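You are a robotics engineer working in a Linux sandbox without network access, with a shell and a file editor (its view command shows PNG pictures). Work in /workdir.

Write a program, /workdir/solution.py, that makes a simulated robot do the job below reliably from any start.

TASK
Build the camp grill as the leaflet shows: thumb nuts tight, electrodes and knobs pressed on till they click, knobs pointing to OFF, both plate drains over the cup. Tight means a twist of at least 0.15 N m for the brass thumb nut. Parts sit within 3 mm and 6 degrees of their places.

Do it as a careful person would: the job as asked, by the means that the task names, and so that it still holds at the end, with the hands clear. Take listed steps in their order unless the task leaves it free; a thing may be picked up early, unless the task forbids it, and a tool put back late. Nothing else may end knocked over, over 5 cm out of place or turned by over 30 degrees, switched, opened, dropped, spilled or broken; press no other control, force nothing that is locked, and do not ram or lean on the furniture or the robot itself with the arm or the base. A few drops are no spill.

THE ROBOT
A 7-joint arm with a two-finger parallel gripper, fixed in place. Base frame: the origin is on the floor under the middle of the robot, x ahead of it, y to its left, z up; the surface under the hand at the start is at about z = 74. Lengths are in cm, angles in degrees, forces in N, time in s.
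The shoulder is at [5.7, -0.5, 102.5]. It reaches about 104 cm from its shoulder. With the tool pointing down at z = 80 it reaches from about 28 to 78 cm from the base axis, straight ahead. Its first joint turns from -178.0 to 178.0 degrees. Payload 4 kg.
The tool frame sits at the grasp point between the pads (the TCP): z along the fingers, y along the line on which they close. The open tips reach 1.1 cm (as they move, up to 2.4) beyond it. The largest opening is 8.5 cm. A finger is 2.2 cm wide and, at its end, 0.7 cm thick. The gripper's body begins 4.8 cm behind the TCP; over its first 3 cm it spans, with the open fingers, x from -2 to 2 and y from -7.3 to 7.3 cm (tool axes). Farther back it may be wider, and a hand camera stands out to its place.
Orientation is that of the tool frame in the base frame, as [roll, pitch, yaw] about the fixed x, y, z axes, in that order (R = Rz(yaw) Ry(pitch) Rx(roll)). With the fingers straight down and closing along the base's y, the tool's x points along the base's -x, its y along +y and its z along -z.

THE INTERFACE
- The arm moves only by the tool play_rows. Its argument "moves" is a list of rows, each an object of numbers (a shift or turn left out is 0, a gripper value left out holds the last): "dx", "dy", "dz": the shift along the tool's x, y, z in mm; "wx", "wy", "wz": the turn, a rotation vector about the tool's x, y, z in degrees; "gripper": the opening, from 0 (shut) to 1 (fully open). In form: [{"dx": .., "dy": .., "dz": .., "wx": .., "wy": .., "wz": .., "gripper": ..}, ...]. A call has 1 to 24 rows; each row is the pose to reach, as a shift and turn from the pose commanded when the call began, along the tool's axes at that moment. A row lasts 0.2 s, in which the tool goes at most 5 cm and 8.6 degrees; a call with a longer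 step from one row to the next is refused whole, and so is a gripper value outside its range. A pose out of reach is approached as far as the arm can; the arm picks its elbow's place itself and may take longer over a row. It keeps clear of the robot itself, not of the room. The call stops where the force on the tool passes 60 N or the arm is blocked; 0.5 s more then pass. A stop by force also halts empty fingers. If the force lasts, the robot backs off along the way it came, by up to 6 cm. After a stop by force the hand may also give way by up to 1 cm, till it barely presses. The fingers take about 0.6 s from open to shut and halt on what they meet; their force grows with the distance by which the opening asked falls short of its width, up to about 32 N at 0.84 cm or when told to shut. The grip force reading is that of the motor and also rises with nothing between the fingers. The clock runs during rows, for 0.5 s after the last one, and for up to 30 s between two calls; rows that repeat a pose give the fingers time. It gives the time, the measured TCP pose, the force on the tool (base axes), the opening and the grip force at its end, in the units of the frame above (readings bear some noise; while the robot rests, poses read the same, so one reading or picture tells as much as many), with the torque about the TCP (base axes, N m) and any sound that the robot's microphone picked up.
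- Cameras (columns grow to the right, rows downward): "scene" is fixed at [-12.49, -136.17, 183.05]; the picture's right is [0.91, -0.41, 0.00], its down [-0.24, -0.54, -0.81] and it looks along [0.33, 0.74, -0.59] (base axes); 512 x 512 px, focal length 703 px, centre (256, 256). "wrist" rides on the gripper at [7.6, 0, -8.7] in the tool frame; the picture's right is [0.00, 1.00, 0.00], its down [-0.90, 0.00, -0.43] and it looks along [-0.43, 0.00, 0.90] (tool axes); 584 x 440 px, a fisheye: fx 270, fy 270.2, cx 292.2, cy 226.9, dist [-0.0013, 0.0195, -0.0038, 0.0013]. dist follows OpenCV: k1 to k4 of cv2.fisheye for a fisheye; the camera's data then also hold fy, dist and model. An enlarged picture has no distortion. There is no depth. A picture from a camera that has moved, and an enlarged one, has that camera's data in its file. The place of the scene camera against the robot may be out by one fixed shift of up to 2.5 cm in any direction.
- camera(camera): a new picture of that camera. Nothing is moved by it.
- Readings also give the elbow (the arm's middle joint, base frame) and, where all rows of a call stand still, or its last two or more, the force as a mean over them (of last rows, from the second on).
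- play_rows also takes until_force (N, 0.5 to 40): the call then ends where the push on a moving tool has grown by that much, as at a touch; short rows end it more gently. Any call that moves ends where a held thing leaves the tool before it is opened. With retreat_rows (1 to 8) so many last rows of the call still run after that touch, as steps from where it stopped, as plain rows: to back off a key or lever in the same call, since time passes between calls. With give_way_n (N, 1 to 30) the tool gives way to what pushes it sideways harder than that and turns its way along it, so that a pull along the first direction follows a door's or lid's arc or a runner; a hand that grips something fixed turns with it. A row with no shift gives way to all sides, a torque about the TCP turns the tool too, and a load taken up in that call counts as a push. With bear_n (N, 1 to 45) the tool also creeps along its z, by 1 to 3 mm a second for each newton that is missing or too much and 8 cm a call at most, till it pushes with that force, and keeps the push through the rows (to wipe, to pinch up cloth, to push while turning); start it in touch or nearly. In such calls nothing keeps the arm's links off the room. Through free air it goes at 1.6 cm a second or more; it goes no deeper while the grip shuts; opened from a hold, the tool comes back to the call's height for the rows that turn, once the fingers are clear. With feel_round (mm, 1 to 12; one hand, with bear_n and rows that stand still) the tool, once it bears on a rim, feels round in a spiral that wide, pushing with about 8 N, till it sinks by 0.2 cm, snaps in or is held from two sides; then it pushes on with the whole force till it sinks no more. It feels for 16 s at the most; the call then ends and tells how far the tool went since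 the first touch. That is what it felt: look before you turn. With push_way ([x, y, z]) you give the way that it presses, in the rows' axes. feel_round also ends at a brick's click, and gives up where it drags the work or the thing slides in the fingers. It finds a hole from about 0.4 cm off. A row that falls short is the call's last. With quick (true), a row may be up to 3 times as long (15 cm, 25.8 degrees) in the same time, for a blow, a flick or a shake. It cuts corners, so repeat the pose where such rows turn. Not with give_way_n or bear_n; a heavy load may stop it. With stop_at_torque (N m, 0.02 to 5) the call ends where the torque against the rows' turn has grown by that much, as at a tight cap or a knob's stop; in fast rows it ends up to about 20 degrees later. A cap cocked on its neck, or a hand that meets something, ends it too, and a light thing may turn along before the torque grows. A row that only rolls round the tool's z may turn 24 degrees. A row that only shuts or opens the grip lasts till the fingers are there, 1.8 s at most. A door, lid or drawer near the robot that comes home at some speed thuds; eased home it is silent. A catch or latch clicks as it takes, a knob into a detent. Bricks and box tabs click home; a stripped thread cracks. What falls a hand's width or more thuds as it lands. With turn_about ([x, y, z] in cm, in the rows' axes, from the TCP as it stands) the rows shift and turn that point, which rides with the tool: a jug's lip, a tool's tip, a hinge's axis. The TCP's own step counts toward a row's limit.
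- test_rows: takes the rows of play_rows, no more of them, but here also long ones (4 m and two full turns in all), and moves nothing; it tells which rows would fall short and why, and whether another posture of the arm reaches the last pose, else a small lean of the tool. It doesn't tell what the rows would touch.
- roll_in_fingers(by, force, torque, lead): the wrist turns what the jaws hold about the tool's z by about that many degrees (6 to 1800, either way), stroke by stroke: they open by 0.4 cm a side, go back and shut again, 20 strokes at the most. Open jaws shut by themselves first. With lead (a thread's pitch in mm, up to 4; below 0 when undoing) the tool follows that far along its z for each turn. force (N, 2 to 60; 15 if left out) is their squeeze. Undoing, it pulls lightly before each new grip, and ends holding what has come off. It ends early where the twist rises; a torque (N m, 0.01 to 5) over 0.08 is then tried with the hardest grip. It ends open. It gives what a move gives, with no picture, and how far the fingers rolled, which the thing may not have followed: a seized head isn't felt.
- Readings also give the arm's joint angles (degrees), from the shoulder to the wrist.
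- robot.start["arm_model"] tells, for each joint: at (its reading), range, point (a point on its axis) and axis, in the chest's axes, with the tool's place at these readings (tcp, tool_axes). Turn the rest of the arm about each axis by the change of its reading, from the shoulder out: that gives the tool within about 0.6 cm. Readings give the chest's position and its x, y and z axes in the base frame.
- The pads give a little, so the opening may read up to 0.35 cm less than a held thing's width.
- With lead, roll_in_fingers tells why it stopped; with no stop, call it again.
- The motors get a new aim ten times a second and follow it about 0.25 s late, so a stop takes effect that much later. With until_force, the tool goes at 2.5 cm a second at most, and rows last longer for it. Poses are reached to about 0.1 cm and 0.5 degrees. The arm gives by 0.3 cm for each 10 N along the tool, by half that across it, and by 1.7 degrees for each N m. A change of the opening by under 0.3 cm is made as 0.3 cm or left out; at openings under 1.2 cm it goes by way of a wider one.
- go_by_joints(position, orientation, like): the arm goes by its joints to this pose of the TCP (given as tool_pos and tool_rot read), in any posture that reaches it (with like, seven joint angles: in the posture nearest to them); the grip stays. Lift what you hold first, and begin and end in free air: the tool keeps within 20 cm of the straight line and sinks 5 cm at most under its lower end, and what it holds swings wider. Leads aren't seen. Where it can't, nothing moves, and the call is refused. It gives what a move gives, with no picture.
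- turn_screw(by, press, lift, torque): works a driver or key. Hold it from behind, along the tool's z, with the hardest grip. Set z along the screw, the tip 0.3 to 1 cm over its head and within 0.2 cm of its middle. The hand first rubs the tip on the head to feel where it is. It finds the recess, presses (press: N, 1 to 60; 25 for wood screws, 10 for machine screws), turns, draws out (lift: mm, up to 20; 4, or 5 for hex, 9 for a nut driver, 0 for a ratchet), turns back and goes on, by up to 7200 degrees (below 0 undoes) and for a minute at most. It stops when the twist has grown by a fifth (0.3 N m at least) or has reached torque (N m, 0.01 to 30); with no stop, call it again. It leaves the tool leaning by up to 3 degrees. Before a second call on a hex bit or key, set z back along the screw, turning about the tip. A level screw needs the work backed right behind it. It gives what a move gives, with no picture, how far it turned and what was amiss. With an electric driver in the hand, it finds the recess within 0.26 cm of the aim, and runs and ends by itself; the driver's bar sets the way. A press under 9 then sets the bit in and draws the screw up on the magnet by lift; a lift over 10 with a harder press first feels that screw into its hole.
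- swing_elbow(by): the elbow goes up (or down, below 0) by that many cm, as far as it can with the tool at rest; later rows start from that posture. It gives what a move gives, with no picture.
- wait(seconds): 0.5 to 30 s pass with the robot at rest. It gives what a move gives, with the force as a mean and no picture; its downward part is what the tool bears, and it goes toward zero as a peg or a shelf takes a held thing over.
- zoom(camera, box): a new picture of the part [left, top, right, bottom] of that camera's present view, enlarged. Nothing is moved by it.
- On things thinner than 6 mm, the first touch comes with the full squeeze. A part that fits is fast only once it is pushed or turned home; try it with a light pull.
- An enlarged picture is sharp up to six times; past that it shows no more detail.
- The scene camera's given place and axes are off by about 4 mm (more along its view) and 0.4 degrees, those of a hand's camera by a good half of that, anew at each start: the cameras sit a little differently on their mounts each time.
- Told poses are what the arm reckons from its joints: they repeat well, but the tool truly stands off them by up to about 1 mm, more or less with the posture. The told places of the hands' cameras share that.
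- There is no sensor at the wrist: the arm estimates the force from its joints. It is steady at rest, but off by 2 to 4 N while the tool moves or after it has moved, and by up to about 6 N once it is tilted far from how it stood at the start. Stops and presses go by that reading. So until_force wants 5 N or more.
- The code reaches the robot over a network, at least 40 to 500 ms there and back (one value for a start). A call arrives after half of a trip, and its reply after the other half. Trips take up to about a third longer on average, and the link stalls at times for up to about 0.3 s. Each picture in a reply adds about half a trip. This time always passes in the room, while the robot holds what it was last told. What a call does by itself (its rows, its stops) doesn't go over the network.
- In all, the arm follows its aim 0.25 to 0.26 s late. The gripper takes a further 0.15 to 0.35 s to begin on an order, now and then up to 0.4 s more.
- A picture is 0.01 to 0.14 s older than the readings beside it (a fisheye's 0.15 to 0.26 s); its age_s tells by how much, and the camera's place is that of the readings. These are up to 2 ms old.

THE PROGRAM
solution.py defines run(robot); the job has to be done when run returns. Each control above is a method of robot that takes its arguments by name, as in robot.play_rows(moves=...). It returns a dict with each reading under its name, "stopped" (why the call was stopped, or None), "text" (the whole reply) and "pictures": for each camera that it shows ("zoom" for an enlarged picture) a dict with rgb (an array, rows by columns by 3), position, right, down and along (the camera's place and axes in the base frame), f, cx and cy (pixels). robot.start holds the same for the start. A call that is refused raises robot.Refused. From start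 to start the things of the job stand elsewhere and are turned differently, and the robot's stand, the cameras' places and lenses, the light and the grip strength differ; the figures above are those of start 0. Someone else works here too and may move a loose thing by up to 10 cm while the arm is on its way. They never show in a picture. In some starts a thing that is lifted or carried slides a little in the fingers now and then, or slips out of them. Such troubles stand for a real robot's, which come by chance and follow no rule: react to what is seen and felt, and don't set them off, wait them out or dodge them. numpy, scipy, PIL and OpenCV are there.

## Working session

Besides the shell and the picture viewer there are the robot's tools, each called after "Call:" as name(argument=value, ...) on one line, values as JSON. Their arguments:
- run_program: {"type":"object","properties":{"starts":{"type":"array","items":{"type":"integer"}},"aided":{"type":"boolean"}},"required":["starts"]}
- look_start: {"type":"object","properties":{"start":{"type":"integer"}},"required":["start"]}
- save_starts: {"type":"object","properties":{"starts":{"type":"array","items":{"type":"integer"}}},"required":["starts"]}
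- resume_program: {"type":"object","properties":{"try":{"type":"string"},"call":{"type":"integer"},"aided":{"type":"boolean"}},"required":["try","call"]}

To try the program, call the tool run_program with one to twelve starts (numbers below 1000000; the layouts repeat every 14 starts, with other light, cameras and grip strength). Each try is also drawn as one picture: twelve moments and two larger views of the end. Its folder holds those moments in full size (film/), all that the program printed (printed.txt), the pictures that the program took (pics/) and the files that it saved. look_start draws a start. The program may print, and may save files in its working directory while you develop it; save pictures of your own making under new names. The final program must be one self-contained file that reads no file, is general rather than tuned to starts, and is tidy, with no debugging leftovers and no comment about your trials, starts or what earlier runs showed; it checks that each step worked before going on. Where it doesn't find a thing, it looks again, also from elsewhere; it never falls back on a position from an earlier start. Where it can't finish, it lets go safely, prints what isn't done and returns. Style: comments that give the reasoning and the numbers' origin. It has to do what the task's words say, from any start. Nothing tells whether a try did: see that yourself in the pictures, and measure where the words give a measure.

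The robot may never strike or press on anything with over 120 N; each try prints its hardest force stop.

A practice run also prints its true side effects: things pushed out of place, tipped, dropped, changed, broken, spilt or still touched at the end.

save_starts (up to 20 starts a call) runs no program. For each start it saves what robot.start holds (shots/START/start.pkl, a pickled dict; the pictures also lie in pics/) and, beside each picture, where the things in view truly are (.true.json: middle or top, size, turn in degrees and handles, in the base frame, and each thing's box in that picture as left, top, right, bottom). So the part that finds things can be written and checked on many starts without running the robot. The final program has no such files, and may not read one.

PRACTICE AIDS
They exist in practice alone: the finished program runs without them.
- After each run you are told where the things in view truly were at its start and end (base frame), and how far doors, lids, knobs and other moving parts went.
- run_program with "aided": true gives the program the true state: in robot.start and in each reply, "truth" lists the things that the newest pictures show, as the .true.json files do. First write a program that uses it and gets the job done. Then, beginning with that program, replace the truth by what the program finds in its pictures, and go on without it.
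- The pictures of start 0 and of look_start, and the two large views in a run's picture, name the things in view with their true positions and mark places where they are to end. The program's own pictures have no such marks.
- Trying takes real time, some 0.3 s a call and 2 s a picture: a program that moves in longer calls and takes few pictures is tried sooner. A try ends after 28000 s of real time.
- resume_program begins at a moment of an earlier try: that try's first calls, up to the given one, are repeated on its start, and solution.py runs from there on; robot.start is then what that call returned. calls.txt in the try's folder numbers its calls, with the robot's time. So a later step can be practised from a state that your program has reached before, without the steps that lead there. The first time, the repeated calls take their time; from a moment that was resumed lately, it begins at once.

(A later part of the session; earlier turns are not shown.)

```bash
cd /workdir && sed -n 1,330p src/i_job.py
```

```text
# ---------------------------------------------------------------- getting about, and looking

def calibrate(shape, T, pictures):
    """Finds the wrist camera's error on its mount, along with the pose of a shape seen with the hand turned several ways."""
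    freedom = np.diag([0.3, 0.3, 0.3, 0, 0, 1])[[0, 1, 2, 5]]
    spread = np.r_[np.ones(4), [0.15] * 3, [0.2] * 3]  # the mount is off by some 2.5 mm and 0.25 degrees in all
    mount, so_far = np.eye(4), np.zeros(10)
    for width in (6, 4, 2.5, 1.6, 1.3, 1.3):
        pivot = apply(T, shape.middle)
        found = [Edges(shape, T, picture, 0.5, 1500) for picture in pictures]
        jacobians = [np.c_[e.motion(pivot) @ freedom.T, -e.motion(e.picture.eye) @ in_axes(e.picture.pose, np.eye(6)).T] for e in found]
        step = settle(found, jacobians, spread, 0 * spread, so_far, (width, width, 0.8 * width, 0.8 * width))
        so_far += step
        T, mount = moved(T, step[:4] @ freedom, pivot), mount @ moved(np.eye(4), step[4:], np.zeros(3))
        for picture in pictures:
            picture.mount = mount
    return T, mount


def around(points, margin):
    """The corners of an upright box round these points."""
    points = np.reshape(points, (-1, 3))
    return np.array(list(itertools.product(*zip(points.min(0) - margin, points.max(0) + margin))))


TABLE = 74.0  # the table's height as told, used until it is measured
WHOLE_TABLE = (-40, -100), (120, 110)
# What a part may be mistaken for from afar: itself with its ends swapped, or a burner on the table for one in its cradle.
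DOUBLES = {'electrode': [turned(np.eye(4), rot(EY, 180), 0.9 * EZ)], 'knob': [flat_pose(0, 0, 0, 180)],
           'burner': [pose(rot(EX, 4 * s), 0.58 * s * EZ) for s in (-1, 1)],
           **{kind: [flat_pose(0, 1.23, 0, 180)] for kind in ('flat plate', 'ribbed plate')}}


class Scout:
    """Moves the hand about the table, with or without a load, and keeps the picture of the world up to date."""

    def __init__(self, robot):
        self.arm = Arm(robot)
        self.model = self.arm.model
        self.world = None
        self.held = self.in_hand = None  # the part in the fingers, and its pose in the tool's frame

    def load(self):
        return np.zeros((0, 3)) if self.held is None else apply(self.in_hand, thing_cloud(self.held.kind))

    def hover(self, T, opening, least=HOVER):
        """The pose over T at which the hand and its load are 1.5 cm clear of all that is below."""
        points = np.r_[WRIST_CLOUD, finger_cloud(round(opening, 1)), self.load()]
        return shifted(T, EZ * max(least, min(14, 1.6 - self.world.relief(self.held).above(apply(T, points), 1.6))))

    def in_reach(self, T):
        """T itself, or else the nearest pose at its height that the arm can take."""
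        outward = towards(heading(T[:3, 3] - self.model.column))
        poses = [shifted(T, by * outward) for by in sorted(range(-12, 7), key=abs)]
        return next((other for other in poses if self.model.ease(other) > 0), T)

    def travel(self, T, opening=None):
        path = route(self.model, self.world.relief(self.held), self.arm.pose, self.in_reach(T), max(self.arm.width, opening or 0), self.load())
        self.arm.follow(path, 1.0 if self.held is None else 0.5, opening)
        self.arm.raise_elbow()

    def rise(self, least):
        """Straight up till the hand is clear, as far as the arm reaches."""
        poses = [between(self.arm.pose, self.hover(self.arm.pose, self.arm.width, least), t) for t in np.linspace(1, 0, 15)]
        self.arm.go(next((T for T in poses if self.model.ease(T) > -5), poses[-1]), 0.4, strict=False)

    def swing(self, polar):
        """A move by the joints, high over all that stands on the table; a wide one is split, as it has to stay near a straight line."""
        here = self.model.polar(self.arm.pose)
        for v in np.linspace(here, polar, int(abs(polar[0] - here[0]) / 70) + 2)[1:]:
            for further in (0, 7, 14):  # with the elbow further ahead there is more room round the robot's own stand
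                try:
                    self.arm.reset(self.model.from_polar(v + (0, further, 0, 0, 0, 0)))
                    break
                except self.arm.robot.Refused:
                    log('refused', v, further, sys.exc_info()[1])
                    continue

    def stand_by(self):
        """To a high pose with the elbow well ahead; with the elbow over the shoulder, rows of poses can wind the first joint to its stop."""
        self.swing([self.model.polar(self.arm.pose)[0], 48, TABLE + 30, 0, 0, 0])

    def locate(self, thing, T, pictures, freedom, pivot=None):
        """Fits a thing to fresh pictures, minding that the hand and the things near it hide some of it."""
        if self.held:
            self.held.pose = self.arm.pose @ self.in_hand
        others = [(other.shape, other.pose, 0.03) for other in self.world.things
                  if other is not thing and np.linalg.norm((other.middle - T[:3, 3])[:2]) < 15 + other.shape.radius]
        for picture in pictures:
            picture.blockers[1:] = others
        return fit(thing.shape, T, pictures, freedom, pivot)

    def locate_widening(self, thing, T, pictures, freedoms, pivot=None):
        """Tries the wider of two freedoms only where the narrow one fits poorly; in a good fit half or more of the edges show."""
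        narrow = self.locate(thing, T, pictures, freedoms[0], pivot)
        wide = self.locate(thing, T, pictures, freedoms[1], pivot) if narrow[1] < 0.45 else narrow
        return wide if wide[1] > narrow[1] + 0.06 else narrow

    def pictures_of(self, thing):
        """A close picture from where the hand is. A guard is edge on from there, so a second one is taken from its side."""
        pictures = [self.arm.look(around(thing.corners, 1.5 if 'plate' in thing.kind else 0.8))]
        if 'guard' in thing.kind:
            side = thing.pose[:3, 1] * np.sign(thing.pose[:2, 1] @ (self.model.column - thing.middle)[:2])
            self.travel(self.hover(shifted(self.arm.pose, 7 * side * [1, 1, 0]), self.arm.width, 0))
            pictures.append(self.arm.look(around(thing.corners, 0.8)))
        return pictures

    def sweep(self, middle):
        """Eight pictures in a fan round this bearing, by turns of the near and of the far half of the table."""
        pictures = []
        for i, bearing in enumerate(np.linspace(-63, 63, 8) * (1 if self.model.polar(self.arm.pose)[0] < middle else -1)):
            self.swing([middle + bearing, *((38, TABLE + 33, 0, 0), (52, TABLE + 33, 0, -25))[i % 2], 0])
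            pictures.append(self.arm.look())
        return pictures

    def survey(self):
        """Finds the box, calibrates the camera on it, and lists the kit."""
        arm, start = self.arm, self.arm.robot.start
        pictures = [Picture(data) for data in start['pictures'].values()]
        first = Overview(pictures, *WHOLE_TABLE, TABLE, wood_colour(pictures[:1])).candidates('box', 1)
        here = self.model.polar(arm.pose)
        middle = heading(first[0][1][:3, 3] - self.model.column) if first else here[0]
        self.swing([here[0], 42, TABLE + 36, 0, 0, 70 * np.sign(start['joint angles'][6])])
        pictures = []
        for bearing in (middle, middle + 27, middle - 27):
            pictures += self.sweep(bearing)
            wood = wood_colour(pictures)
            score, box = (recognise(Overview(pictures, *WHOLE_TABLE, TABLE, wood), 'box', 1) or [(0, None)])[0]
            if score > LIKELY['box']:
                break
        else:
            raise Trouble('the fire box is not to be seen')
        box.pose = fit(box.shape, box.pose, best_views(pictures, box, 4), np.diag([0.4, 0.4, 0.8, 0, 0, 1])[[0, 1, 2, 5]])[0]
        self.calibrate(box)
        for picture in pictures:
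            picture.mount = arm.mount
        overview = Overview(pictures, *WHOLE_TABLE, box.pose[2, 3], wood)
        self.world = World(box, wood, overview)
        self.world.take_stock(overview)
        self.stand_by()

    def calibrate(self, box):
        arm, middle, pictures = self.arm, apply(box.pose, (0, 0, 5)), []
        bearing = heading(middle - self.model.column)
        for turn, lean in ((-120, 0), (0, -25), (120, 0), (0, 0)):
            R = rot(EZ, bearing) @ rot(EY, lean) @ hand_down(turn)
            eye = middle - (36 if lean else 33) * R @ rot(EY, -12) @ EZ  # 12 degrees off the tool's axis is the middle of the free view
            self.swing(self.model.polar(pose(R, eye - R @ arm.camera[:3, 3])))
            pictures.append(arm.look(box.corners))
        box.pose = fit(box.shape, box.pose, pictures, on_table(0.3, 1))[0]
        box.pose, arm.mount = calibrate(box.shape, box.pose, pictures)
        # The pads stand about 1 mm off the told pose, and it is they that have to meet the parts.
        arm.grip(3.0)
        pads = pads_shape(arm.width)
        picture = arm.look(apply(arm.pose, pads.corners))
        picture.blockers = []
        T, shown = fit(pads, arm.pose, [picture], np.diag([0.2, 0.2, 0.2, 0, 0, 0])[:3], keep=lambda p: (p[:, 0] > 0.6) | (abs(p[:, 1]) < 1.75))
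        if shown > 0.3:
            arm.offset, arm.aim = inv(arm.told) @ T, T
        log('mount', arm.mount[:3, 3], rotvec(arm.mount), 'pads', arm.offset[:3, 3], shown, 'box', box.pose[:3, 3], heading(box.pose[:3, 0]))

    def views(self, point, span):
        """Three pictures of all within `span` of a point: from over it and from either side, and the closer the smaller the span."""
        bearing, reach = self.model.polar(pose(hand_down(0), point))[:2]
        radius, pictures = np.clip(reach - 7, 28, 62), []
        for side in (-1, 0, 1):
            T = self.model.from_polar([bearing + side * np.degrees((4 + 0.4 * span) / (radius + 7)), radius, point[2] + 5 + 0.9 * span, 0,
                                       -np.clip(1.2 * (reach - radius), 0, 40), 0])
            self.travel(self.hover(T, FULL_OPENING, 0), FULL_OPENING)
            pictures.append(self.arm.look(np.concatenate([circle(*point[:2], point[2] + z, span) for z in (-1, 2)])))
        return pictures

    def examine(self, thing):
        """Finds how a part lies that may lie any way, from three close pictures; if it is not there, it is struck off."""
        world = self.world
        pictures = self.views(thing.middle, thing.shape.radius + 1.5)
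        world.lose(thing)
        evidence, seen = (search(thing.kind, pictures, world, thing.middle, 1.5, thing.pose) or [(0, thing)])[0]
        log('examine', thing.kind, evidence, seen.middle, seen.middle - thing.middle, 'tilt', angle(seen.pose[:3, 2], EZ))
        if evidence < 0.2:  # a part scores 0.3 or more, even half hidden, and clutter about 0.1
            world.misses.append(thing.middle)
            raise Trouble(f'the {thing.kind} is not where it was')
        thing.pose = steadied(seen)
        world.things.append(thing)

    def look_round(self, kind, point):
        """The likeliest few places of a part within about 15 cm of a point."""
        point, likely = np.r_[point[:2], self.world.level + 1], []
        for evidence, thing in search(kind, self.views(point, 17), self.world, point, 15):
            log('wide', kind, point[:2], evidence, thing.middle)
            if evidence > 0.15 and self.world.doubt(thing) < 2 and all(np.linalg.norm(thing.middle - other.middle) > 2 for other in likely):
                likely.append(thing)
        return likely[:3]

    def look_over(self, kind, aside):
        """Takes stock of the whole table again, from other places than before; returns what is new of a kind."""
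        world, known = self.world, self.world.all(kind)
        self.travel(self.model.from_polar([self.model.polar(self.arm.pose)[0], 46, TABLE + 33, 0, 0, 0]), FULL_OPENING)
        pictures = self.sweep(heading(world.box.middle - self.model.column) + aside)
        self.stand_by()
        world.take_stock(Overview(pictures, *WHOLE_TABLE, world.level, world.wood))
        new = [thing for thing in world.all(kind) if thing not in known]
        world.things = [thing for thing in world.things if thing not in new]
        return new

    def muster(self, kind):
        """Hunts while a part of this kind is missing: patch by patch, ever further from where it was lost, and twice over the whole table."""
        world = self.world
        patches = [world.lost.get(kind, world.box.middle)]
        distances = np.linalg.norm((world.bare - patches[0])[:, :2], axis=1)
        for i in np.argsort(distances) if world.lacks(kind) else ():
            if np.linalg.norm((patches - world.bare[i])[:, :2], axis=1).min() > min(24, 10 + distances[i] / 4):
                patches.append(world.bare[i])
        looks = [(self.look_round, patch) for patch in patches]
        for look, where in looks[:1] + [(self.look_over, 9)] + looks[1:8] + [(self.look_over, -9)] + looks[8:]:
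            for thing in (self.attempt(look, kind, where) or []) if world.lacks(kind) else ():
                if world.lacks(kind):
                    thing.fallen, thing.mishaps = True, world.doubt(thing)
                    world.things.append(thing)
                    self.attempt(self.examine, thing)
        if world.lacks(kind):
            raise Trouble(f'a {kind} is not to be found')

    def attempt(self, look, *arguments):
        """Takes a look that may come to nothing."""
        try:
            return look(*arguments)
        except (Trouble, self.arm.robot.Refused):
            log('no luck', sys.exc_info()[1])
            return None

    def find_box(self):
        box = self.world.box
        pictures = self.views(box.middle, 22)
        for score, seen in recognise(Overview(pictures, box.middle - 32, box.middle + 32, self.world.level, self.world.wood), 'box', 1):
            log('box again', score, (seen.pose - box.pose)[:3, 3])
            if score > LIKELY['box']:
                self.world.shift(box, fit(box.shape, seen.pose, pictures, on_table(0.3, 1))[0])

    def inspect(self, thing):
        """Looks closely at a thing where it is thought to rest, and corrects its pose."""
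        world, pictures = self.world, self.pictures_of(thing)
        freedom, starts = thing.freedom(0.35, 10 if thing.shape.radius < 3 else 2), [thing.pose]
        if thing.middle[2] < world.level + 1.8:
            doubles = [thing.pose @ T for T in DOUBLES.get(thing.kind, ())]
            starts += [T for T in doubles if 0.5 < apply(T, thing.shape.middle)[2] - world.level < 1.8]
        elif thing.kind in PEGS:
            freedom = np.r_[freedom, [(0, 0, 0.2, 0, 0, 0)]]
        fits = [self.locate(thing, T, pictures, freedom) for T in starts]
        # A plate's outline is nearly the same both ways round, so its drain lip has to decide.
        signs = [signs_shown(Thing(thing.kind, T), coloured(pictures, world.wood)) if 'plate' in thing.kind else 1 for T, _ in fits]
        T, shown = fits[np.argmax(np.multiply(signs, [shown for _, shown in fits]))]
        log('fits', [shown for _, shown in fits], signs)
        log('inspect', thing.kind, (T - thing.pose)[:3, 3], rotvec(T @ inv(thing.pose)), shown)
        # A thing that has been found again in the same place is there, however faint its edges.
        if shown < (0.22 if world.doubt(thing) else 0.35):
            world.misses.append(thing.middle)
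            raise Trouble(f'the {thing.kind} is not where it was')
        thing.pose = T
        # Wood on wood hardly shows from afar; but a burner that lies high tells where its cradle is, but for which of two notches.
        if thing.kind == 'burner' and 1.2 < thing.middle[2] - world.level < 1.8 and not world.all('cradle'):
            cradle = Thing('cradle', flat_pose(*T[:2, 3], world.level, heading(T[:3, 0])))
            fits = [self.locate(cradle, cradle.pose @ flat_pose(x, -1.66, 0), pictures, on_table(0.15, 0.5)) for x in (-2.5, 2.5)]
            log('cradle', [(T[:2, 3], shown) for T, shown in fits])
            cradle.pose = max(fits, key=lambda x: x[1])[0]
            world.things.append(cradle)

    def sight(self, base, local, picture):
        """Measures the box or the block round a place on it, with the arm as it stands now; returns where that place is."""
        place = base.pose @ local
        spreads = (0.15, 0.15, 0.05, 0, 0, 0.15 if base.kind == 'box' else 1.5), (0.7, 0.7, 0.05, 0, 0, 2.5)
        T, shown = self.locate_widening(base, base.pose, [picture], [np.diag(x)[[0, 1, 2, 5]] for x in spreads], place[:3, 3])
        log('sight', (T @ local - place)[:3, 3], rotvec(inv(base.pose) @ T)[2], shown)
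        if shown < 0.22:
            self.world.misses.append(base.middle)
            raise Trouble(f'the {base.kind} is not where it was')
        if not near(T @ local, place, 0.3, 1):  # more than the arm's own errors: it has been pushed
            self.world.shift(base, T)
        return T @ local


# ---------------------------------------------------------------- the job

# For each part: how far over its place it first meets the box, and the most by which it may stand proud once it is in.
# Nuts rest on their thread, and electrodes and knobs on their catch; each limit lies half way to the lowest wrong landing.
# A guard that has entered its clips may be askew in the fingers, and rights itself once it is let go.
SEATING = {'burner': (1.6, 0.35), 'nut': (1.2, 0.95), 'electrode': (1.3, 0.6), 'tent': (0.6, 0.3), 'knob': (1.4, 0.85), 'cup': (2.1, 0.6),
           'flat plate': (0.8, 0.4), 'ribbed plate': (0.8, 0.4), 'back guard': (2.0, 1.6), 'side guard': (2.0, 1.6)}
# The fits have about 1 mm of play a side, so aims 1.2 mm apart cannot all miss.
NUDGES = [(0, 0)] * 2 + [tuple(r * towards(a)[:2]) for r, turns in ((0.12, (90, 270, 0, 180)), (0.22, range(45, 405, 45))) for a in turns]
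PEGS = ('nut', 'electrode', 'knob')
PITCH = 0.08  # of the studs' M5 thread
TRIES = 10
# How far a part may be turned in the fingers about the tool's axes (degrees): the pads fix two of the turns of most.
TWIST = {'burner': (1, 3, 0.7), 'nut': (1, 3, 6), 'flat plate': (4, 2, 0.5), 'ribbed plate': (4, 2, 0.5),
         'back guard': (0.4, 0.7, 0.4), 'side guard': (0.4, 0.7, 0.4)}


class Job(Scout):
    def __init__(self, robot):
        super().__init__(robot)
        self.move = None  # the move under way
        self.target = None  # the part that it is for
        self.way_back = None  # the move that returns the rack to where it stood
        self.sag = 0.0

    # ---- taking

    def close_on(self, thing, grasp, aside=np.zeros(3)):
        """Comes down round a thing, or else to one side of it and then in, and grips it."""
        arm, T = self.arm, thing.pose @ grasp.pose
        self.travel(self.hover(shifted(T, aside), FULL_OPENING, HOVER - aside[2]), grasp.gap)
        # A heavy plate needs the whole height of its wall, and a guard's edge is only 3 mm high: there the pads go on till they touch.
        deeper, way = 0.5 * ('plate' in thing.kind or grasp.width > 7), unit(-aside) if aside.any() else -EZ
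        short = arm.touch(shifted(T, aside)) if aside.any() else 0
        if short < 0.3:
            short = arm.touch(shifted(T, deeper * way)) - deeper
        log('down', short, (arm.pose - T)[:3, 3])
        if short > 0.3:
            raise Trouble(f'the fingers met something on their way to the {thing.kind}')
        missed_by = (inv(arm.pose) @ T)[:3, 3] * (1, 0, grasp.width < 7)
        arm.grip(0)
        log('width', arm.width, arm.reply['gripper_force'])
        if abs(arm.width - grasp.width) > min(0.2 + 0.1 * grasp.width, 0.45, 0.7 * grasp.width if arm.width < grasp.width else 1):
            raise Trouble(f'the fingers missed the {thing.kind}')
        arm.holding, self.held, self.in_hand, self.sag = arm.width, thing, shifted(inv(grasp.pose), missed_by), 0.0

    def take(self, thing, goal):
```

```bash
cd /workdir && sed -n 330,640p src/i_job.py; cat src/z_run.py; cat probe_part.py; cat build.py
```

```text
    def take(self, thing, goal):
        """Picks a thing up for the first move toward its goal."""
        seen_from = None
        for _ in range(3):
            moves = plan(self.world, self.model, thing, goal)[1]
            if not moves:
                raise Trouble(f'the hand cannot get at the {thing.kind}')
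            self.move, thing.pose = moves[0], moves[0].start
            T = thing.pose @ self.move.grasp.pose
            if seen_from is not None and near(T, seen_from, 2, 20):
                break
            log('take', thing.kind, [GRASPS[thing.kind].index(m.grasp) for m in moves], self.model.polar(T), '->', self.model.polar(self.move.end @ self.move.grasp.pose))
            self.travel(self.hover(T, FULL_OPENING), FULL_OPENING)
            seen_from = T
            self.inspect(thing)
        self.close_on(thing, self.move.grasp)

    def take_fallen(self, thing, goal):
        """Picks up a part that may lie any way; one that the hand cannot get round is first drawn into the open."""
        for _ in range(4):
            self.examine(thing)
            moves = plan(self.world, self.model, thing, goal)[1] or righting(self.world, self.model, thing)
            if moves:
                self.move, thing.pose = moves[0], moves[0].start
                T = thing.pose @ self.move.grasp.pose
                log('take fallen', thing.kind, type(self.move.grasp).__name__, self.move.grasp.width, self.model.polar(T), '->', self.model.polar(self.move.end @ self.move.grasp.pose), 'tilt', angle(self.move.end[:3, 2], EZ))
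                return self.close_on(thing, self.move.grasp, -RUN_UP * T[:3, 2])
            T, stroke = shove(self.world, self.model, thing)
            log('shove', self.model.polar(T), stroke)
            self.travel(self.hover(T, 0.0, 4), 0.0)
            self.arm.touch(shifted(T, -EZ), 8, 0.3)
            short = self.arm.touch(shifted(self.arm.aim, stroke), 9)
            log('shoved', short, brief(self.arm))
            thing.pose, thing.mishaps = shifted(thing.pose, stroke - short * unit(stroke)), thing.mishaps + 1
            self.rise(4)
        raise Trouble(f'the hand cannot get at the {thing.kind}')

    def lift(self):
        """Lifts the held part clear; returns False if it does not give to a light pull."""
        heavy = 'plate' in self.held.kind  # a plate weighs 5 N
        start = self.arm.aim
        if self.arm.touch(shifted(start, 1.5 * EZ), 14 if heavy else 8, 0.4) > 0.6:
            self.arm.touch(start)
            return False
        self.rise(1.5)
        if heavy:
            self.weigh_up(self.arm.look(self.held_points()))
            self.rise(0)
        return True

    # ---- bringing

    def held_points(self):
        return apply(self.arm.pose @ self.in_hand, self.held.shape.corners)

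    def weigh_up(self, picture, deeper=0.015):
        """Measures how the held part sits in the fingers: it may have slid along the pads, or turned between them."""
        thing, arm = self.held, self.arm
        pinch = np.array([0, 0, tip(arm.holding) - 0.8])
        if 'plate' in thing.kind:
            # A plate sags till its wall, 1.55 cm of which is in the grip, has wedged the pads apart.
            sag = np.degrees(max(0, arm.width - arm.holding) / 1.45)
            side = np.sign(apply(self.in_hand, thing.shape.middle)[1])
            self.in_hand, self.sag = turned(self.in_hand, rot(EX, side * (sag - self.sag)), pinch), sag
        # One picture tells depth only by size, to about 1 mm; the height at which the part was taken is better known.
        twist, lean = np.array(TWIST.get(thing.kind, (1, 3, 0.7))), np.hypot(*(self.move.start @ self.move.grasp.pose)[:2, 2])
        spreads = [0.2, 0.04, deeper + 0.1 * lean, *twist], [0.6, 0.08, 0.4, *3 * twist]
        T, shown = self.locate_widening(thing, arm.pose @ self.in_hand, [picture], [in_axes(arm.pose, np.diag(x)) for x in spreads],
                                        apply(arm.pose, pinch))
        log('in hand', apply(inv(arm.pose) @ T @ inv(self.in_hand), pinch) - pinch, rotvec(inv(arm.pose) @ T @ inv(self.in_hand)), shown, self.sag)
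        if shown > 0.25:
            self.in_hand = inv(arm.pose) @ T

    def tool_for(self, place, above=0.0):
        return shifted(place @ inv(self.in_hand), above * EZ)

    def let_go(self, aside=np.zeros(3)):
        arm, thing = self.arm, self.held
        thing.pose, self.held = arm.pose @ self.in_hand, None
        arm.grip(arm.width + self.move.grasp.gap - self.move.grasp.width)
        if aside.any():
            arm.go(shifted(arm.pose, aside), 0.2)
        self.rise(4)

    def seat(self, place, base):
        """Lowers the held part into its place; where it lands on a rim, it measures again and tries a little to one side."""
        arm, kind = self.arm, self.held.kind
        (entry, proud), local = SEATING[kind], inv(base.pose) @ place
        # Right over its slot, a guard would hide the clips.
        outward = 2.5 * (kind in GUARDS) * place[:3, 1] * np.sign(place[:2, 1] @ (place[:2, 3] - base.middle[:2]))
        for attempt, nudge in enumerate(NUDGES):
            arm.touch(shifted(self.tool_for(place, entry + 0.8), outward), 8)
            picture = arm.look(around(np.r_[self.held_points(), apply(place, self.held.shape.corners)], 1.5))
            self.weigh_up(picture, 0.1 if attempt else 0.015)
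            place = self.sight(base, local, picture)
            aim = place @ flat_pose(*nudge, 0)
            arm.go(self.tool_for(aim, entry + 0.5), 0.2)
            log('aim', nudge, (arm.pose - self.tool_for(aim))[:3, 3], rotvec(arm.pose @ inv(self.tool_for(aim))))
            arm.clicked = False
            height = arm.touch(self.tool_for(aim, -0.5), 5, 0.25) - 0.5
            log('landed', height, (arm.pose - self.tool_for(aim))[:2, 3], brief(arm))
            # A small part is held right over its hole, so it stands the push with which the hand feels round for that.
            if kind in PEGS and proud < height < entry + 0.35:
                arm.play([arm.aim] * 2, bear_n=9, feel_round=3, push_way=(-arm.aim[2, :3]).tolist())
                log('felt', (arm.pose - self.tool_for(aim))[:3, 3], brief(arm), arm.reply['text'].splitlines()[-1])
                height = (arm.pose - self.tool_for(aim))[2, 3]
                aim = shifted(aim, (arm.pose - self.tool_for(aim))[:3, 3] * (1, 1, 0))
            if height < proud and (height > -0.35 or base.kind == 'block'):
                return aim
            arm.go(shifted(arm.aim, (entry + 0.5 - height) * EZ), 0.2)
        raise Trouble(f'the {kind} does not go into its place')

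    def press_home(self):
        """Presses ever harder till the catch is heard; push fits take up to 30 N."""
        arm = self.arm
        for force in (10, 15, 21, 30):
            if not arm.clicked:
                start = arm.aim
                if not arm.push(shifted(start, -1.6 * EZ), force, 0.12):
                    arm.go(start, 0.1)
                log('press', force, brief(arm))
        return arm.clicked

    def screw_on(self):
        """Runs the nut down in half turns till it is tight."""
        arm, nut = self.arm, self.held
        nut.pose, self.held = arm.pose @ self.in_hand, None
        centred = pose(hand_down(heading(arm.pose[:3, 0])), nut.pose[:3, 3] + (tip(2.1) + 0.95) * EZ)
        rolled = total = 0.0

        def roll(by, lead=0.0, **options):
            # Faster than 11 degrees a row, the last joint lags and the elbow swings out to make up for it.
            nonlocal rolled
            turns = np.linspace(0, by, int(abs(by) / 11) + 2)[1:]
            rows = [arm.aim @ flat_pose(0, 0, lead * turn / 360, turn) for turn in turns]
            goal = centred @ flat_pose(0, 0, PITCH * total / 360, rolled + by)
            stopped = arm.play(rows + [goal] * 2 * (lead == 0), **options)['stopped']
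            rolled += by + wrap(heading((inv(goal) @ arm.pose)[:3, 0]))
            return stopped

        def resists():
            # The twist reading is too rough for 0.15 N m. But the lobes wedge the pads apart only from 0.25 N m on,
            # even in a weak grip, and that shows plainly in the opening.
            widths = [arm.width]
            while len(widths) < 4 or (len(widths) < 9 and np.ptp(widths[-4:]) > 0.04):
                roll(8, PITCH)
                widths.append(arm.width)
                log('probe', brief(arm))
                if widths[-1] > min(widths) + 0.1:
                    return True
            return False

        while total < 3600:  # the thread has six turns
            arm.grip(3.2)
            roll(-60 * round((rolled + 75) / 60))  # back by whole lobes
            arm.grip(0)
            before = rolled
            stopped = roll(180, PITCH, stop_at_torque=0.25)
            log('stroke', total + rolled - before, brief(arm), arm.reply['joint angles'][2], (arm.pose - centred)[:3, 3])
            if (stopped or total > 1700) and resists():
                log('tight', total + rolled - before)
                arm.grip(3.2)
                self.rise(4)
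                return True
            total += rolled - before
            nut.pose[2, 3] = arm.pose[2, 3] - tip(2.1) - 0.95
        raise Trouble('the nut does not get tight')

    def bring(self):
        """Carries the held part to the end of its move and sets it down there, still holding it."""
        arm, (_, _, place, base) = self.arm, self.move
        self.travel(self.hover(self.tool_for(place), arm.width, 4))
        if base is None:
            arm.touch(self.tool_for(place, 1.2))
            self.weigh_up(arm.look(around(self.held_points(), 0.8)))
            arm.go(self.tool_for(place, 1.0), 0.2)
            arm.touch(self.tool_for(place, -0.15), 5, 0.25)
        else:
            self.move = self.move._replace(end=self.seat(place, base))

    def sits(self, thing, local):
        """Checks by eye that a part that was let go has stayed in its place."""
        self.travel(self.hover(self.arm.pose, FULL_OPENING, 0), FULL_OPENING)
        pictures = self.pictures_of(thing)
        goal = self.sight(self.world.box, local, pictures[-1])
        spread = np.diag([0.2, 0.2, 0.25, 3, 3, 2])
        thing.pose, shown = self.locate_widening(thing, goal, pictures, [spread, 3 * spread])
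        log('check', thing.kind, (inv(goal) @ thing.pose)[:3, 3], rotvec(inv(goal) @ thing.pose), shown)
        if shown < 0.22:
            raise Trouble(f'the {thing.kind} has not stayed in its place')
        # A guard is seen less exactly; but it is either down in both clips, or 2 cm higher at one end at least.
        return near(goal, thing.pose, *((0.6, 7) if thing.kind in GUARDS else (0.33, 5)))

    def fit_part(self, thing, place):
        """Brings a part to its place in the grill, in as many moves as that takes, and fastens it."""
        world = self.world
        for _ in range(8):
            goal = world.box.pose @ place
            (self.take_fallen if thing.fallen else self.take)(thing, goal)
            local = inv(world.box.pose) @ self.move.end
            # A part that is on its stud, socket or stem from an earlier try may be fast there already.
            fast = not self.lift()
            if not fast:
                self.bring()
            elif thing.kind not in PEGS or np.linalg.norm((thing.pose - goal)[:3, 3]) > 1.2:
                self.let_go()
                raise Trouble(f'the {thing.kind} is stuck')
            elif thing.kind == 'knob':  # it has left OFF, and its stem with it
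                self.arm.go(self.tool_for(self.move.end), 0.1)
            end, base = self.move[2:]
            if base is world.box and thing.kind == 'nut':
                done = self.screw_on()
            else:
                done = fast or base is world.box and (thing.kind not in PEGS or self.press_home())
                self.let_go(-RUN_UP * self.arm.pose[:3, 2] * (thing.fallen and base is None))
            thing.pose = shifted(end, (base.pose[2, 3] + BLOCK_TOP - end[2, 3]) * EZ) if base and base.kind == 'block' else end
            thing.fallen &= base is None
            if done and (thing.kind in ('nut', 'electrode') or self.sits(thing, local)):
                thing.placed = True
                return
        raise Trouble(f'the {thing.kind} will not stay in its place')

    # ---- the guards' rack

    def slide(self, rack, move):
        """Drags the rack over the table by a cheek, with the guards that stand in it."""
        self.move, rack.pose = move, move.start
        self.travel(self.hover(rack.pose @ move.grasp.pose, FULL_OPENING), FULL_OPENING)
        self.inspect(rack)
        self.way_back = self.way_back or Move(move.grasp, None, rack.pose, None)
        start, back = rack.pose, -0.8 * rack.pose[:3, 1]  # the fingers come down short of the guard, which leans
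        self.close_on(rack, move.grasp, back)
        short = self.arm.touch(self.tool_for(move.end, 0.15), 15)
        log('slid', short, brief(self.arm))
        self.let_go(back)
        end, rack.pose = rack.pose, start
        self.world.shift(rack, flat_pose(*end[:2, 3], self.world.level, heading(end[:3, 0])))
        if short > 1.5:
            raise Trouble('the rack met something on its way')

    def return_rack(self):
        rack, (grasp, _, home, _) = self.world.all('rack')[0], self.way_back
        self.slide(rack, Move(grasp, min((rack.pose @ T for T in HALF_TURNS), key=lambda T: angle(T[:3, 0], home[:3, 0])), home, None))

    # ---- the steps, and what to do when one goes wrong

    def free_hand(self):
        """Returns a held part to where it was taken from, or else lowers it onto what is below; then backs off."""
        arm = self.arm
        if arm.holding and self.held:
            try:
                self.move = self.move._replace(end=self.move.start, base=None)
                self.lift()
                self.bring()
            except (Trouble, arm.robot.Refused):
                if arm.holding:
                    arm.touch(shifted(arm.pose, (self.world.level - self.held_points()[:, 2].min()) * EZ))
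        if self.held and arm.holding:
            self.let_go()
        elif self.held:
            self.held.pose = arm.pose @ self.in_hand
            if self.held.kind in KIT:
                self.world.lose(self.held)
            self.held = None
        arm.grip(max(arm.width + 0.9, 2.2))
        self.rise(HOVER)
        if abs(arm.reply['joint angles'][2]) > 50:
            self.rise(TABLE + 30 - arm.pose[2, 3])
            self.stand_by()

    def persist(self, kinds, action, *arguments):
        """Carries out an action on parts of these kinds; after a mishap it frees the hand, looks again and starts afresh."""
        world = self.world
        for tries_left in reversed(range(TRIES)):
            for kind in kinds:
                self.muster(kind)
            self.target, doubt = None, world.doubt(world.box)
            try:
                return action(*arguments)
            except (Trouble, self.arm.robot.Refused):
                log('TROUBLE', sys.exc_info()[1], brief(self.arm))
                if not tries_left:
                    raise
                self.attempt(self.free_hand)
                if self.target:
                    self.target.fallen, self.target.mishaps = True, self.target.mishaps + 1
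                if world.doubt(world.box) > doubt:
                    self.attempt(self.find_box)

    def fill_one(self, places):
        """Fits a part to one of these places, and strikes that off."""
        world = self.world
        pairs = pair_up(world, self.model, places)
        # A guard can only be drawn out straight up, so a rack beyond that reach is slid nearer.
        if any(cost >= 99 and thing in world.racked() for cost, thing, _ in pairs) and not any(thing.fallen for _, thing, _ in pairs):
            rack = world.all('rack')[0]
            self.slide(rack, nearer_place(world, self.model, rack, world.racked()))
            pairs = pair_up(world, self.model, places)

        def rank(pair):
            # A fallen part may be in the way. Else the easiest goes first and makes room for its neighbour; but only the first plate
            # has both side walls free, and the long guard is best carried while the others are not yet up.
            cost, thing, _ = pair
            return not thing.fallen, cost >= 99, thing.kind != 'back guard', -cost if 'plate' in thing.kind else cost

        _, self.target, i = min(pairs, key=rank)
        self.fit_part(self.target, places[i][1])
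        del places[i]


def run(robot):
    job, open_places = Job(robot), {step: list(places) for step, places in STEPS.items()}
    try:
        job.survey()
        for places in open_places.values():
            while places:
                job.persist(dict(places), job.fill_one, places)
        if job.way_back:
            job.persist((), job.return_rack)
        job.rise(12)
        print('The grill is built.')
    except (Trouble, robot.Refused) as trouble:
        print(f'Stopped, as {trouble}. Not done:', '; '.join(step for step, places in open_places.items() if places) or 'rack put back')
        if job.world:
            job.attempt(job.free_hand)


# ---- dev harness
import pickle, traceback, time
class Proxy:
    def __init__(s,r): s.r=r; s.n=0; s.start=r.start; s.Refused=r.Refused; s.truth=[]
    def __getattr__(s,k):
        f=getattr(s.r,k)
        def g(**a):
            s.n+=1; r=f(**a); s.truth=r.get('truth') or s.truth
            if k not in('zoom','camera'): open('replies.txt','a').write(f"[{s.n}] {k} {len(a.get('moves',()))} { {x:y for x,y in a.items() if x not in ('moves','position','like','orientation')} } {line(r)}\n")
            return r
        return g
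P=None
def fmt(x):
    if isinstance(x,(float,np.floating)): return f'{x:.2f}'
    if isinstance(x,(tuple,list,np.ndarray)): return '('+' '.join(fmt(y) for y in x)+')'
    return str(x)
def log(*a):
    t=f'[{P.n}] '+' '.join(map(fmt,a)); open('log.txt','a').write(t+'\n')
    if a[0]=='TROUBLE' and 'practice' not in t: print(t[:80],flush=True)
def line(r):
    extra=[l[:110].replace('the force on the tool changed by as much as was asked; the commanded pose now lies on the row','F') for l in r['text'].split('\n') if not l.split(':')[0] in ('clock','tool_pos','tool_rot','ft_force','ft_torque','grip_width','gripper_force','joint angles','elbow','chest position','chest axes','mean force') and not l.startswith('joints allow')]
    return ' '.join(map(fmt,(r['clock'],r['tool_pos'],r['tool_rot'],'F',r['ft_force'],'T',r['ft_torque'],'w',r['grip_width'],'J',np.round(r['joint angles']).astype(int),extra)))
def brief(arm):
    r=arm.reply; return ' '.join(map(fmt,('t',r['clock'],'z',r['tool_pos'][2],'F',r['ft_force'],'Tz',r['ft_torque'][2],'w',r['grip_width'],'heard'*('heard' in r['text']),'S'*bool(r['stopped']))))
_fit=fit; LAST={}; INSIDE=[]
def fit(shape,T,pictures,*a,**k):
    r=_fit(shape,T,pictures,*a,**k)
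    if len(pictures)<3 and not INSIDE and all(p.dist is None for p in pictures):
        name=[n for n,s in SHAPES.items() if s is shape]
        for p in pictures:
            LAST[P.n]=LAST.get(P.n,0)+1
            if LAST[P.n]>8: continue
            im=(255*(p.rgb/255.)**.7).astype(np.uint8)[...,::-1].copy(); e=Edges(shape,r[0],p,0,5000,k.get('keep'))
            for (u,v),s in zip(e.pixels,e.support()): cv2.circle(im,(int(u*16),int(v*16)),12,(0,255,0) if s>.4 else (255,0,255),-1,cv2.LINE_AA,4)
            cv2.imwrite(f'o{P.n:04d}_{LAST[P.n]}_{(name+["x"])[0].replace(" ","")}.jpg',im)
    return r
_locate=Scout.locate
def locate(self,thing,T,pictures,freedom,pivot=None,*a,**k):
    r=_locate(self,thing,T,pictures,freedom,pivot,*a,**k)
    names={id(s):n for n,s in SHAPES.items()}
    pickle.dump((P.n,thing.kind,T,freedom,pivot,r,self.arm.pose,self.arm.width,[(p.told,p.mount,[(names.get(id(s)),B,g) for s,B,g in p.blockers]) for p in pictures]),open('fits.pkl','ab'))
    return r
Scout.locate=locate
import sys,os,re
START=int(re.findall(r'start(\d+)',os.getcwd())[-1]); RNG=np.random.default_rng(START); ARMED=[False]
_search=search
def search(kind,pictures,world,middle,span,*a):
    t0=time.process_time(); f=_search(kind,pictures,world,middle,span,*a); ims=[]
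    for p in pictures:
        im=(255*(p.rgb/255.)**.7).astype(np.uint8)[...,::-1].copy()
        if f:
            e=Edges(SHAPES[kind],f[0][1].pose,p,0,5000)
            for (u,v),s in zip(e.pixels,e.support()): cv2.circle(im,(int(u*16),int(v*16)),12,(0,255,0) if s>.4 else (255,0,255),-1,cv2.LINE_AA,4)
        ims.append(cv2.resize(im,None,fx=440/im.shape[0],fy=440/im.shape[0]))
    im=np.concatenate(ims,1); cv2.putText(im,f"{P.n} {kind} {f[0][0] if f else 0:.2f}",(5,25),0,.8,(0,255,255),2); cv2.imwrite(f's{P.n:04d}_{"wide" if span>2 else "close"}.jpg',im)
    pickle.dump((P.n,kind,middle,span,a,[(t.kind,t.pose,t.placed) for t in world.things],world.level,world.wood,world.table,world.bare,world.plain,
        [dict(jpg=cv2.imencode('.jpg',p.rgb,[1,97])[1],told=p.told,mount=p.mount,focal=p.focal,centre=p.centre,hand=p.blockers[0][1]) for p in pictures],[(s,t.pose) for s,t in f],P.truth),open('searches.pkl','ab'))
    tr=[(np.round(t['centre'],1),t.get('tilt')) for t in P.truth if kind.split()[0] in t['name'] and np.linalg.norm(np.subtract(t['centre'],middle)[:2])<span+8]
    log('  truth',tr,'cpu',time.process_time()-t0)
    return f
_follow=Arm.follow
def follow(self,path,speed=1.0,opening=None,strict=True):
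    if ARMED[0] and speed==0.5 and self.holding:
        ARMED[0]=False; k=int(RNG.integers(1,len(path)-1)); _follow(self,path[:k+1],speed)
        w=self.width; self.holding=0.0; b=path[min(k+3,len(path)-1)]; a=self.aim
        self.play([between(a,b,t) for t in (.25,.5,.75,1)],w+0.8); self.grip(0)
        log('DROP',k,len(path),self.pose[:3,3]); raise Trouble('practice drop')
    _follow(self,path,speed,opening,strict)
Arm.follow=follow
_run=run
def tolerant(robot,chance):
    job=Job(robot); job.survey()
    for step,places in STEPS.items():
        places=list(places)
        while places:
            ARMED[0]=RNG.random()<chance; log('==',step,len(places))
            try: job.persist(dict(places),job.fill_one,places)
            except (Trouble,robot.Refused) as e:
                print('GAVE UP',step,e); log('GAVE UP',step,str(e)); job.attempt(job.free_hand); break
            except Exception:
                traceback.print_exc(); log('CRASH',traceback.format_exc()); job.attempt(job.free_hand); break
    if job.way_back: job.persist((),job.return_rack)
    job.rise(12)
def run(robot):
    global P,TRIES
    P=Proxy(robot); t0=time.time(); only,chance=CFG.get(START,CFG.get('*',((),0)))
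    for i,k in list(enumerate(STEPS)):
        if only and str(i+2) not in only: del STEPS[k]
    if only: TRIES=6
    try: tolerant(P,chance) if only else _run(P)
    except Exception: traceback.print_exc()
    print('calls',P.n,'real',round(time.time()-t0),'cpu',round(time.process_time()))
import sys,glob,re
src=''.join(open(f).read() for f in sorted(glob.glob('/workdir/src/[a-z]_*.py')))
if sys.argv[1]=='dev':
    src+=open('/workdir/probe_part.py').read()+f'CFG={sys.argv[2] if sys.argv[2:] else {}}\n'
else:
    src=re.sub(r'^ *log\(.*\n','',src,flags=re.M)
compile(src,'solution.py','exec'); open('/workdir/solution.py','w').write(src); print(len(src.splitlines()),'lines')
```

```bash
cd /workdir && cat lg.sh && ./lg.sh 029_start16 430 500 | cut -c1-220 | head -70; ls runs/029_start16 | grep -E '^o04[3-7]' | head -40
```

```text
#!/bin/bash
# compact log: lg.sh run [from] [to]
awk -v a=${2:-0} -v b=${3:-99999} '{n=substr($1,2)+0; if(n<a||n>b) next; if($2=="wide"){ if(n==last) next; last=n}; print}' runs/$1/log.txt | grep -v -E "\] (found|stroke|probe|fits|cradle|aim|mount)" | sed -E 's/ t [0-9.]+ z / z /; s/ Tz [-0-9.]+//; s/cpu.*//; s/([0-9]\.[0-9])0([ )])/\1\2/g' | cut -c1-${W:-150}
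[433]   truth (((50.6 51.3 78.6) 1)) 
[433] wide back guard (50.55 51.2) 0.61 (50.53 51.32 78.35)
[439]   truth (((50.6 51.3 78.6) 1)) 
[439] examine back guard 0.82 (50.5 51.32 78.43) (-0.03 0.0 0.08) tilt 1.31
[445]   truth (((50.6 51.3 78.6) 1)) 
[445] examine back guard 0.81 (50.51 51.31 78.38) (0.01 -0.01 -0.05) tilt 1.27
[445] take fallen back guard Grasp 0.3 (48.98 67.89 82.83 0.0 0.0 -23.62) -> (10.5 54.95 86.17 0.0 0.0 83.12) tilt 0.00
[448] down 0.02 (-0.04 0.04 0.02)
[449] width 0.29 36.20
[455] in hand (0.19 0.09 -0.0) (0.14 0.03 -0.22) 0.76 0.00
[455] sight (-1.16 0.14 0.0) 0.25 0.59
[459] landed 2.06 (0.51 0.0) z 88.42 F (0.9 -0.7 0.3) w 0.29  S
[462] in hand (-0.0 -0.02 -0.01) (-0.03 -0.0 -0.03) 0.8 0.00
[462] sight (0.58 -0.15 -0.01) -0.41 0.64
[465] landed 2.03 (0.1 0.01) z 88.42 F (1.7 1.3 -0.7) w 0.29  S
[468] in hand (-0.0 0.03 -0.01) (0.06 0.03 -0.04) 0.79 0.00
[468] sight (-0.27 -0.02 0.0) 0.04 0.72
[471] landed 2.06 (0.36 0.06) z 88.42 F (0.9 0.8 0.0) w 0.29  S
[474] in hand (-0.02 -0.03 -0.01) (-0.09 0.05 0.02) 0.8 0.00
[474] sight (-0.24 -0.01 0.0) 0.05 0.76
[477] landed 2.06 (0.17 0.03) z 88.43 F (3.8 0.6 -0.9) w 0.29  S
[480] in hand (-0.02 0.03 -0.0) (0.05 -0.04 -0.04) 0.81 0.00
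[480] sight (-0.21 -0.08 0.0) 0.06 0.75
[483] landed 2.06 (0.21 0.05) z 88.43 F (5.5 0.9 -1.2) w 0.29  S
[486] in hand (0.04 0.01 -0.01) (-0.01 0.04 0.0) 0.81 0.00
[486] sight (-0.12 -0.02 0.0) 0.06 0.72
[489] landed 2.06 (0.18 0.04) z 88.42 F (0.8 -0.2 -0.3) w 0.29  S
[492] in hand (-0.03 -0.01 -0.0) (-0.01 -0.04 0.07) 0.8 0.00
[492] sight (-0.21 -0.05 0.0) 0.04 0.74
[496] landed 2.07 (0.36 0.03) z 88.42 F (2.4 -0.4 -0.5) w 0.29  S
[499] in hand (0.02 0.02 -0.0) (0.02 0.02 -0.09) 0.81 0.00
[499] sight (-0.21 -0.06 0.0) 0.02 0.75
o0455_1_backguard.jpg
o0455_2_box.jpg
o0455_3_box.jpg
o0462_1_backguard.jpg
o0462_2_box.jpg
o0462_3_box.jpg
o0468_1_backguard.jpg
o0468_2_box.jpg
o0474_1_backguard.jpg
o0474_2_box.jpg
```

```bash
cd /workdir && ./lg.sh 029_start16 0 432 | grep -E "==|guard|sight|TROUBLE|DROP" | tail -40; cat mont.py; python3 mont.py pics/m.jpg 2 700 runs/029_start16/o0455_1_backguard.jpg runs/029_start16/o0455_2_box.jpg runs/029_start16/o0455_3_box.jpg runs/029_start16/o0468_2_box.jpg
```

```text
[28] == knobs clicked on at OFF 2
[38] DROP 21 27 (40.27 -1.58 87.15)
[38] TROUBLE practice drop z 87.36 F (-0.5 -1.8 -0.5) w 0.0  
[80] TROUBLE the knob is not where it was z 86.35 F (-0.1 0.1 -0.8) w 8.48  
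[138] TROUBLE the hand cannot get at the knob z 86.03 F (0.8 -0.7 -2.3) w 0.0  
[163] TROUBLE the fingers met something on their way to the knob z 79.76 F (3.6 -2.4 -1.6) w 2.05  S
[213] TROUBLE the hand cannot get at the knob z 86.07 F (0.5 0.3 -1.4) w 0.0  
[259] TROUBLE the hand cannot get at the knob z 85.9 F (1.2 -0.1 -1.2) w 0.0  
[261] == drip cup in its recess 1
[272] DROP 15 35 (44.8 35.3 84.99)
[272] TROUBLE practice drop z 85.2 F (0.1 0.1 -1.1) w 0.0  
[301] sight (-0.0 0.11 0.04) -0.06 0.56
[308] sight (0.01 0.11 0.04) -0.02 0.70
[308] == plates draining over the cup 2
[321] DROP 1 19 (54.65 44.23 83.57)
[321] TROUBLE practice drop z 83.78 F (0.5 -1.8 -1.4) w 0.0  
[353] sight (0.06 0.05 0.11) 0.05 0.65
[360] sight (0.05 0.04 0.11) 0.02 0.63
[360] == plates draining over the cup 1
[373] DROP 12 20 (52.7 -10.62 86.72)
[373] TROUBLE practice drop z 86.93 F (0.3 -0.7 -2.8) w 0.0  
[406] sight (-0.03 0.05 -0.0) -0.02 0.67
[413] sight (-0.06 0.09 0.03) -0.03 0.72
[413] == wind guards in their clips 3
[413] take back guard (0) (49.1 67.89 82.77 0.0 0.0 -23.42) -> (10.5 54.95 86.17 0.0 0.0 83.12)
[417] inspect back guard (0.09 -0.1 0.01) (-3.03 -1.45 -0.02) 0.72
[425] DROP 2 28 (50.61 51.23 86.22)
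[425] TROUBLE practice drop z 86.43 F (1.0 -0.2 -0.7) w 0.0  
import sys
from PIL import Image, ImageDraw
out,cols,size=sys.argv[1],int(sys.argv[2]),int(sys.argv[3]); fs=sys.argv[4:]
ims=[Image.open(f).convert('RGB') for f in fs]
for i,im in enumerate(ims):
    k=size/max(im.size); ims[i]=im.resize((int(im.width*k),int(im.height*k)),Image.LANCZOS)
w=max(i.width for i in ims);h=max(i.height for i in ims)
W=Image.new('RGB',(w*cols,h*((len(ims)+cols-1)//cols)))
for i,im in enumerate(ims):
    ImageDraw.Draw(im).text((2,2),fs[i].split('/')[-1][:-4],fill=(255,0,255)); W.paste(im,((i%cols)*w,(i//cols)*h))
W.save(out)
```

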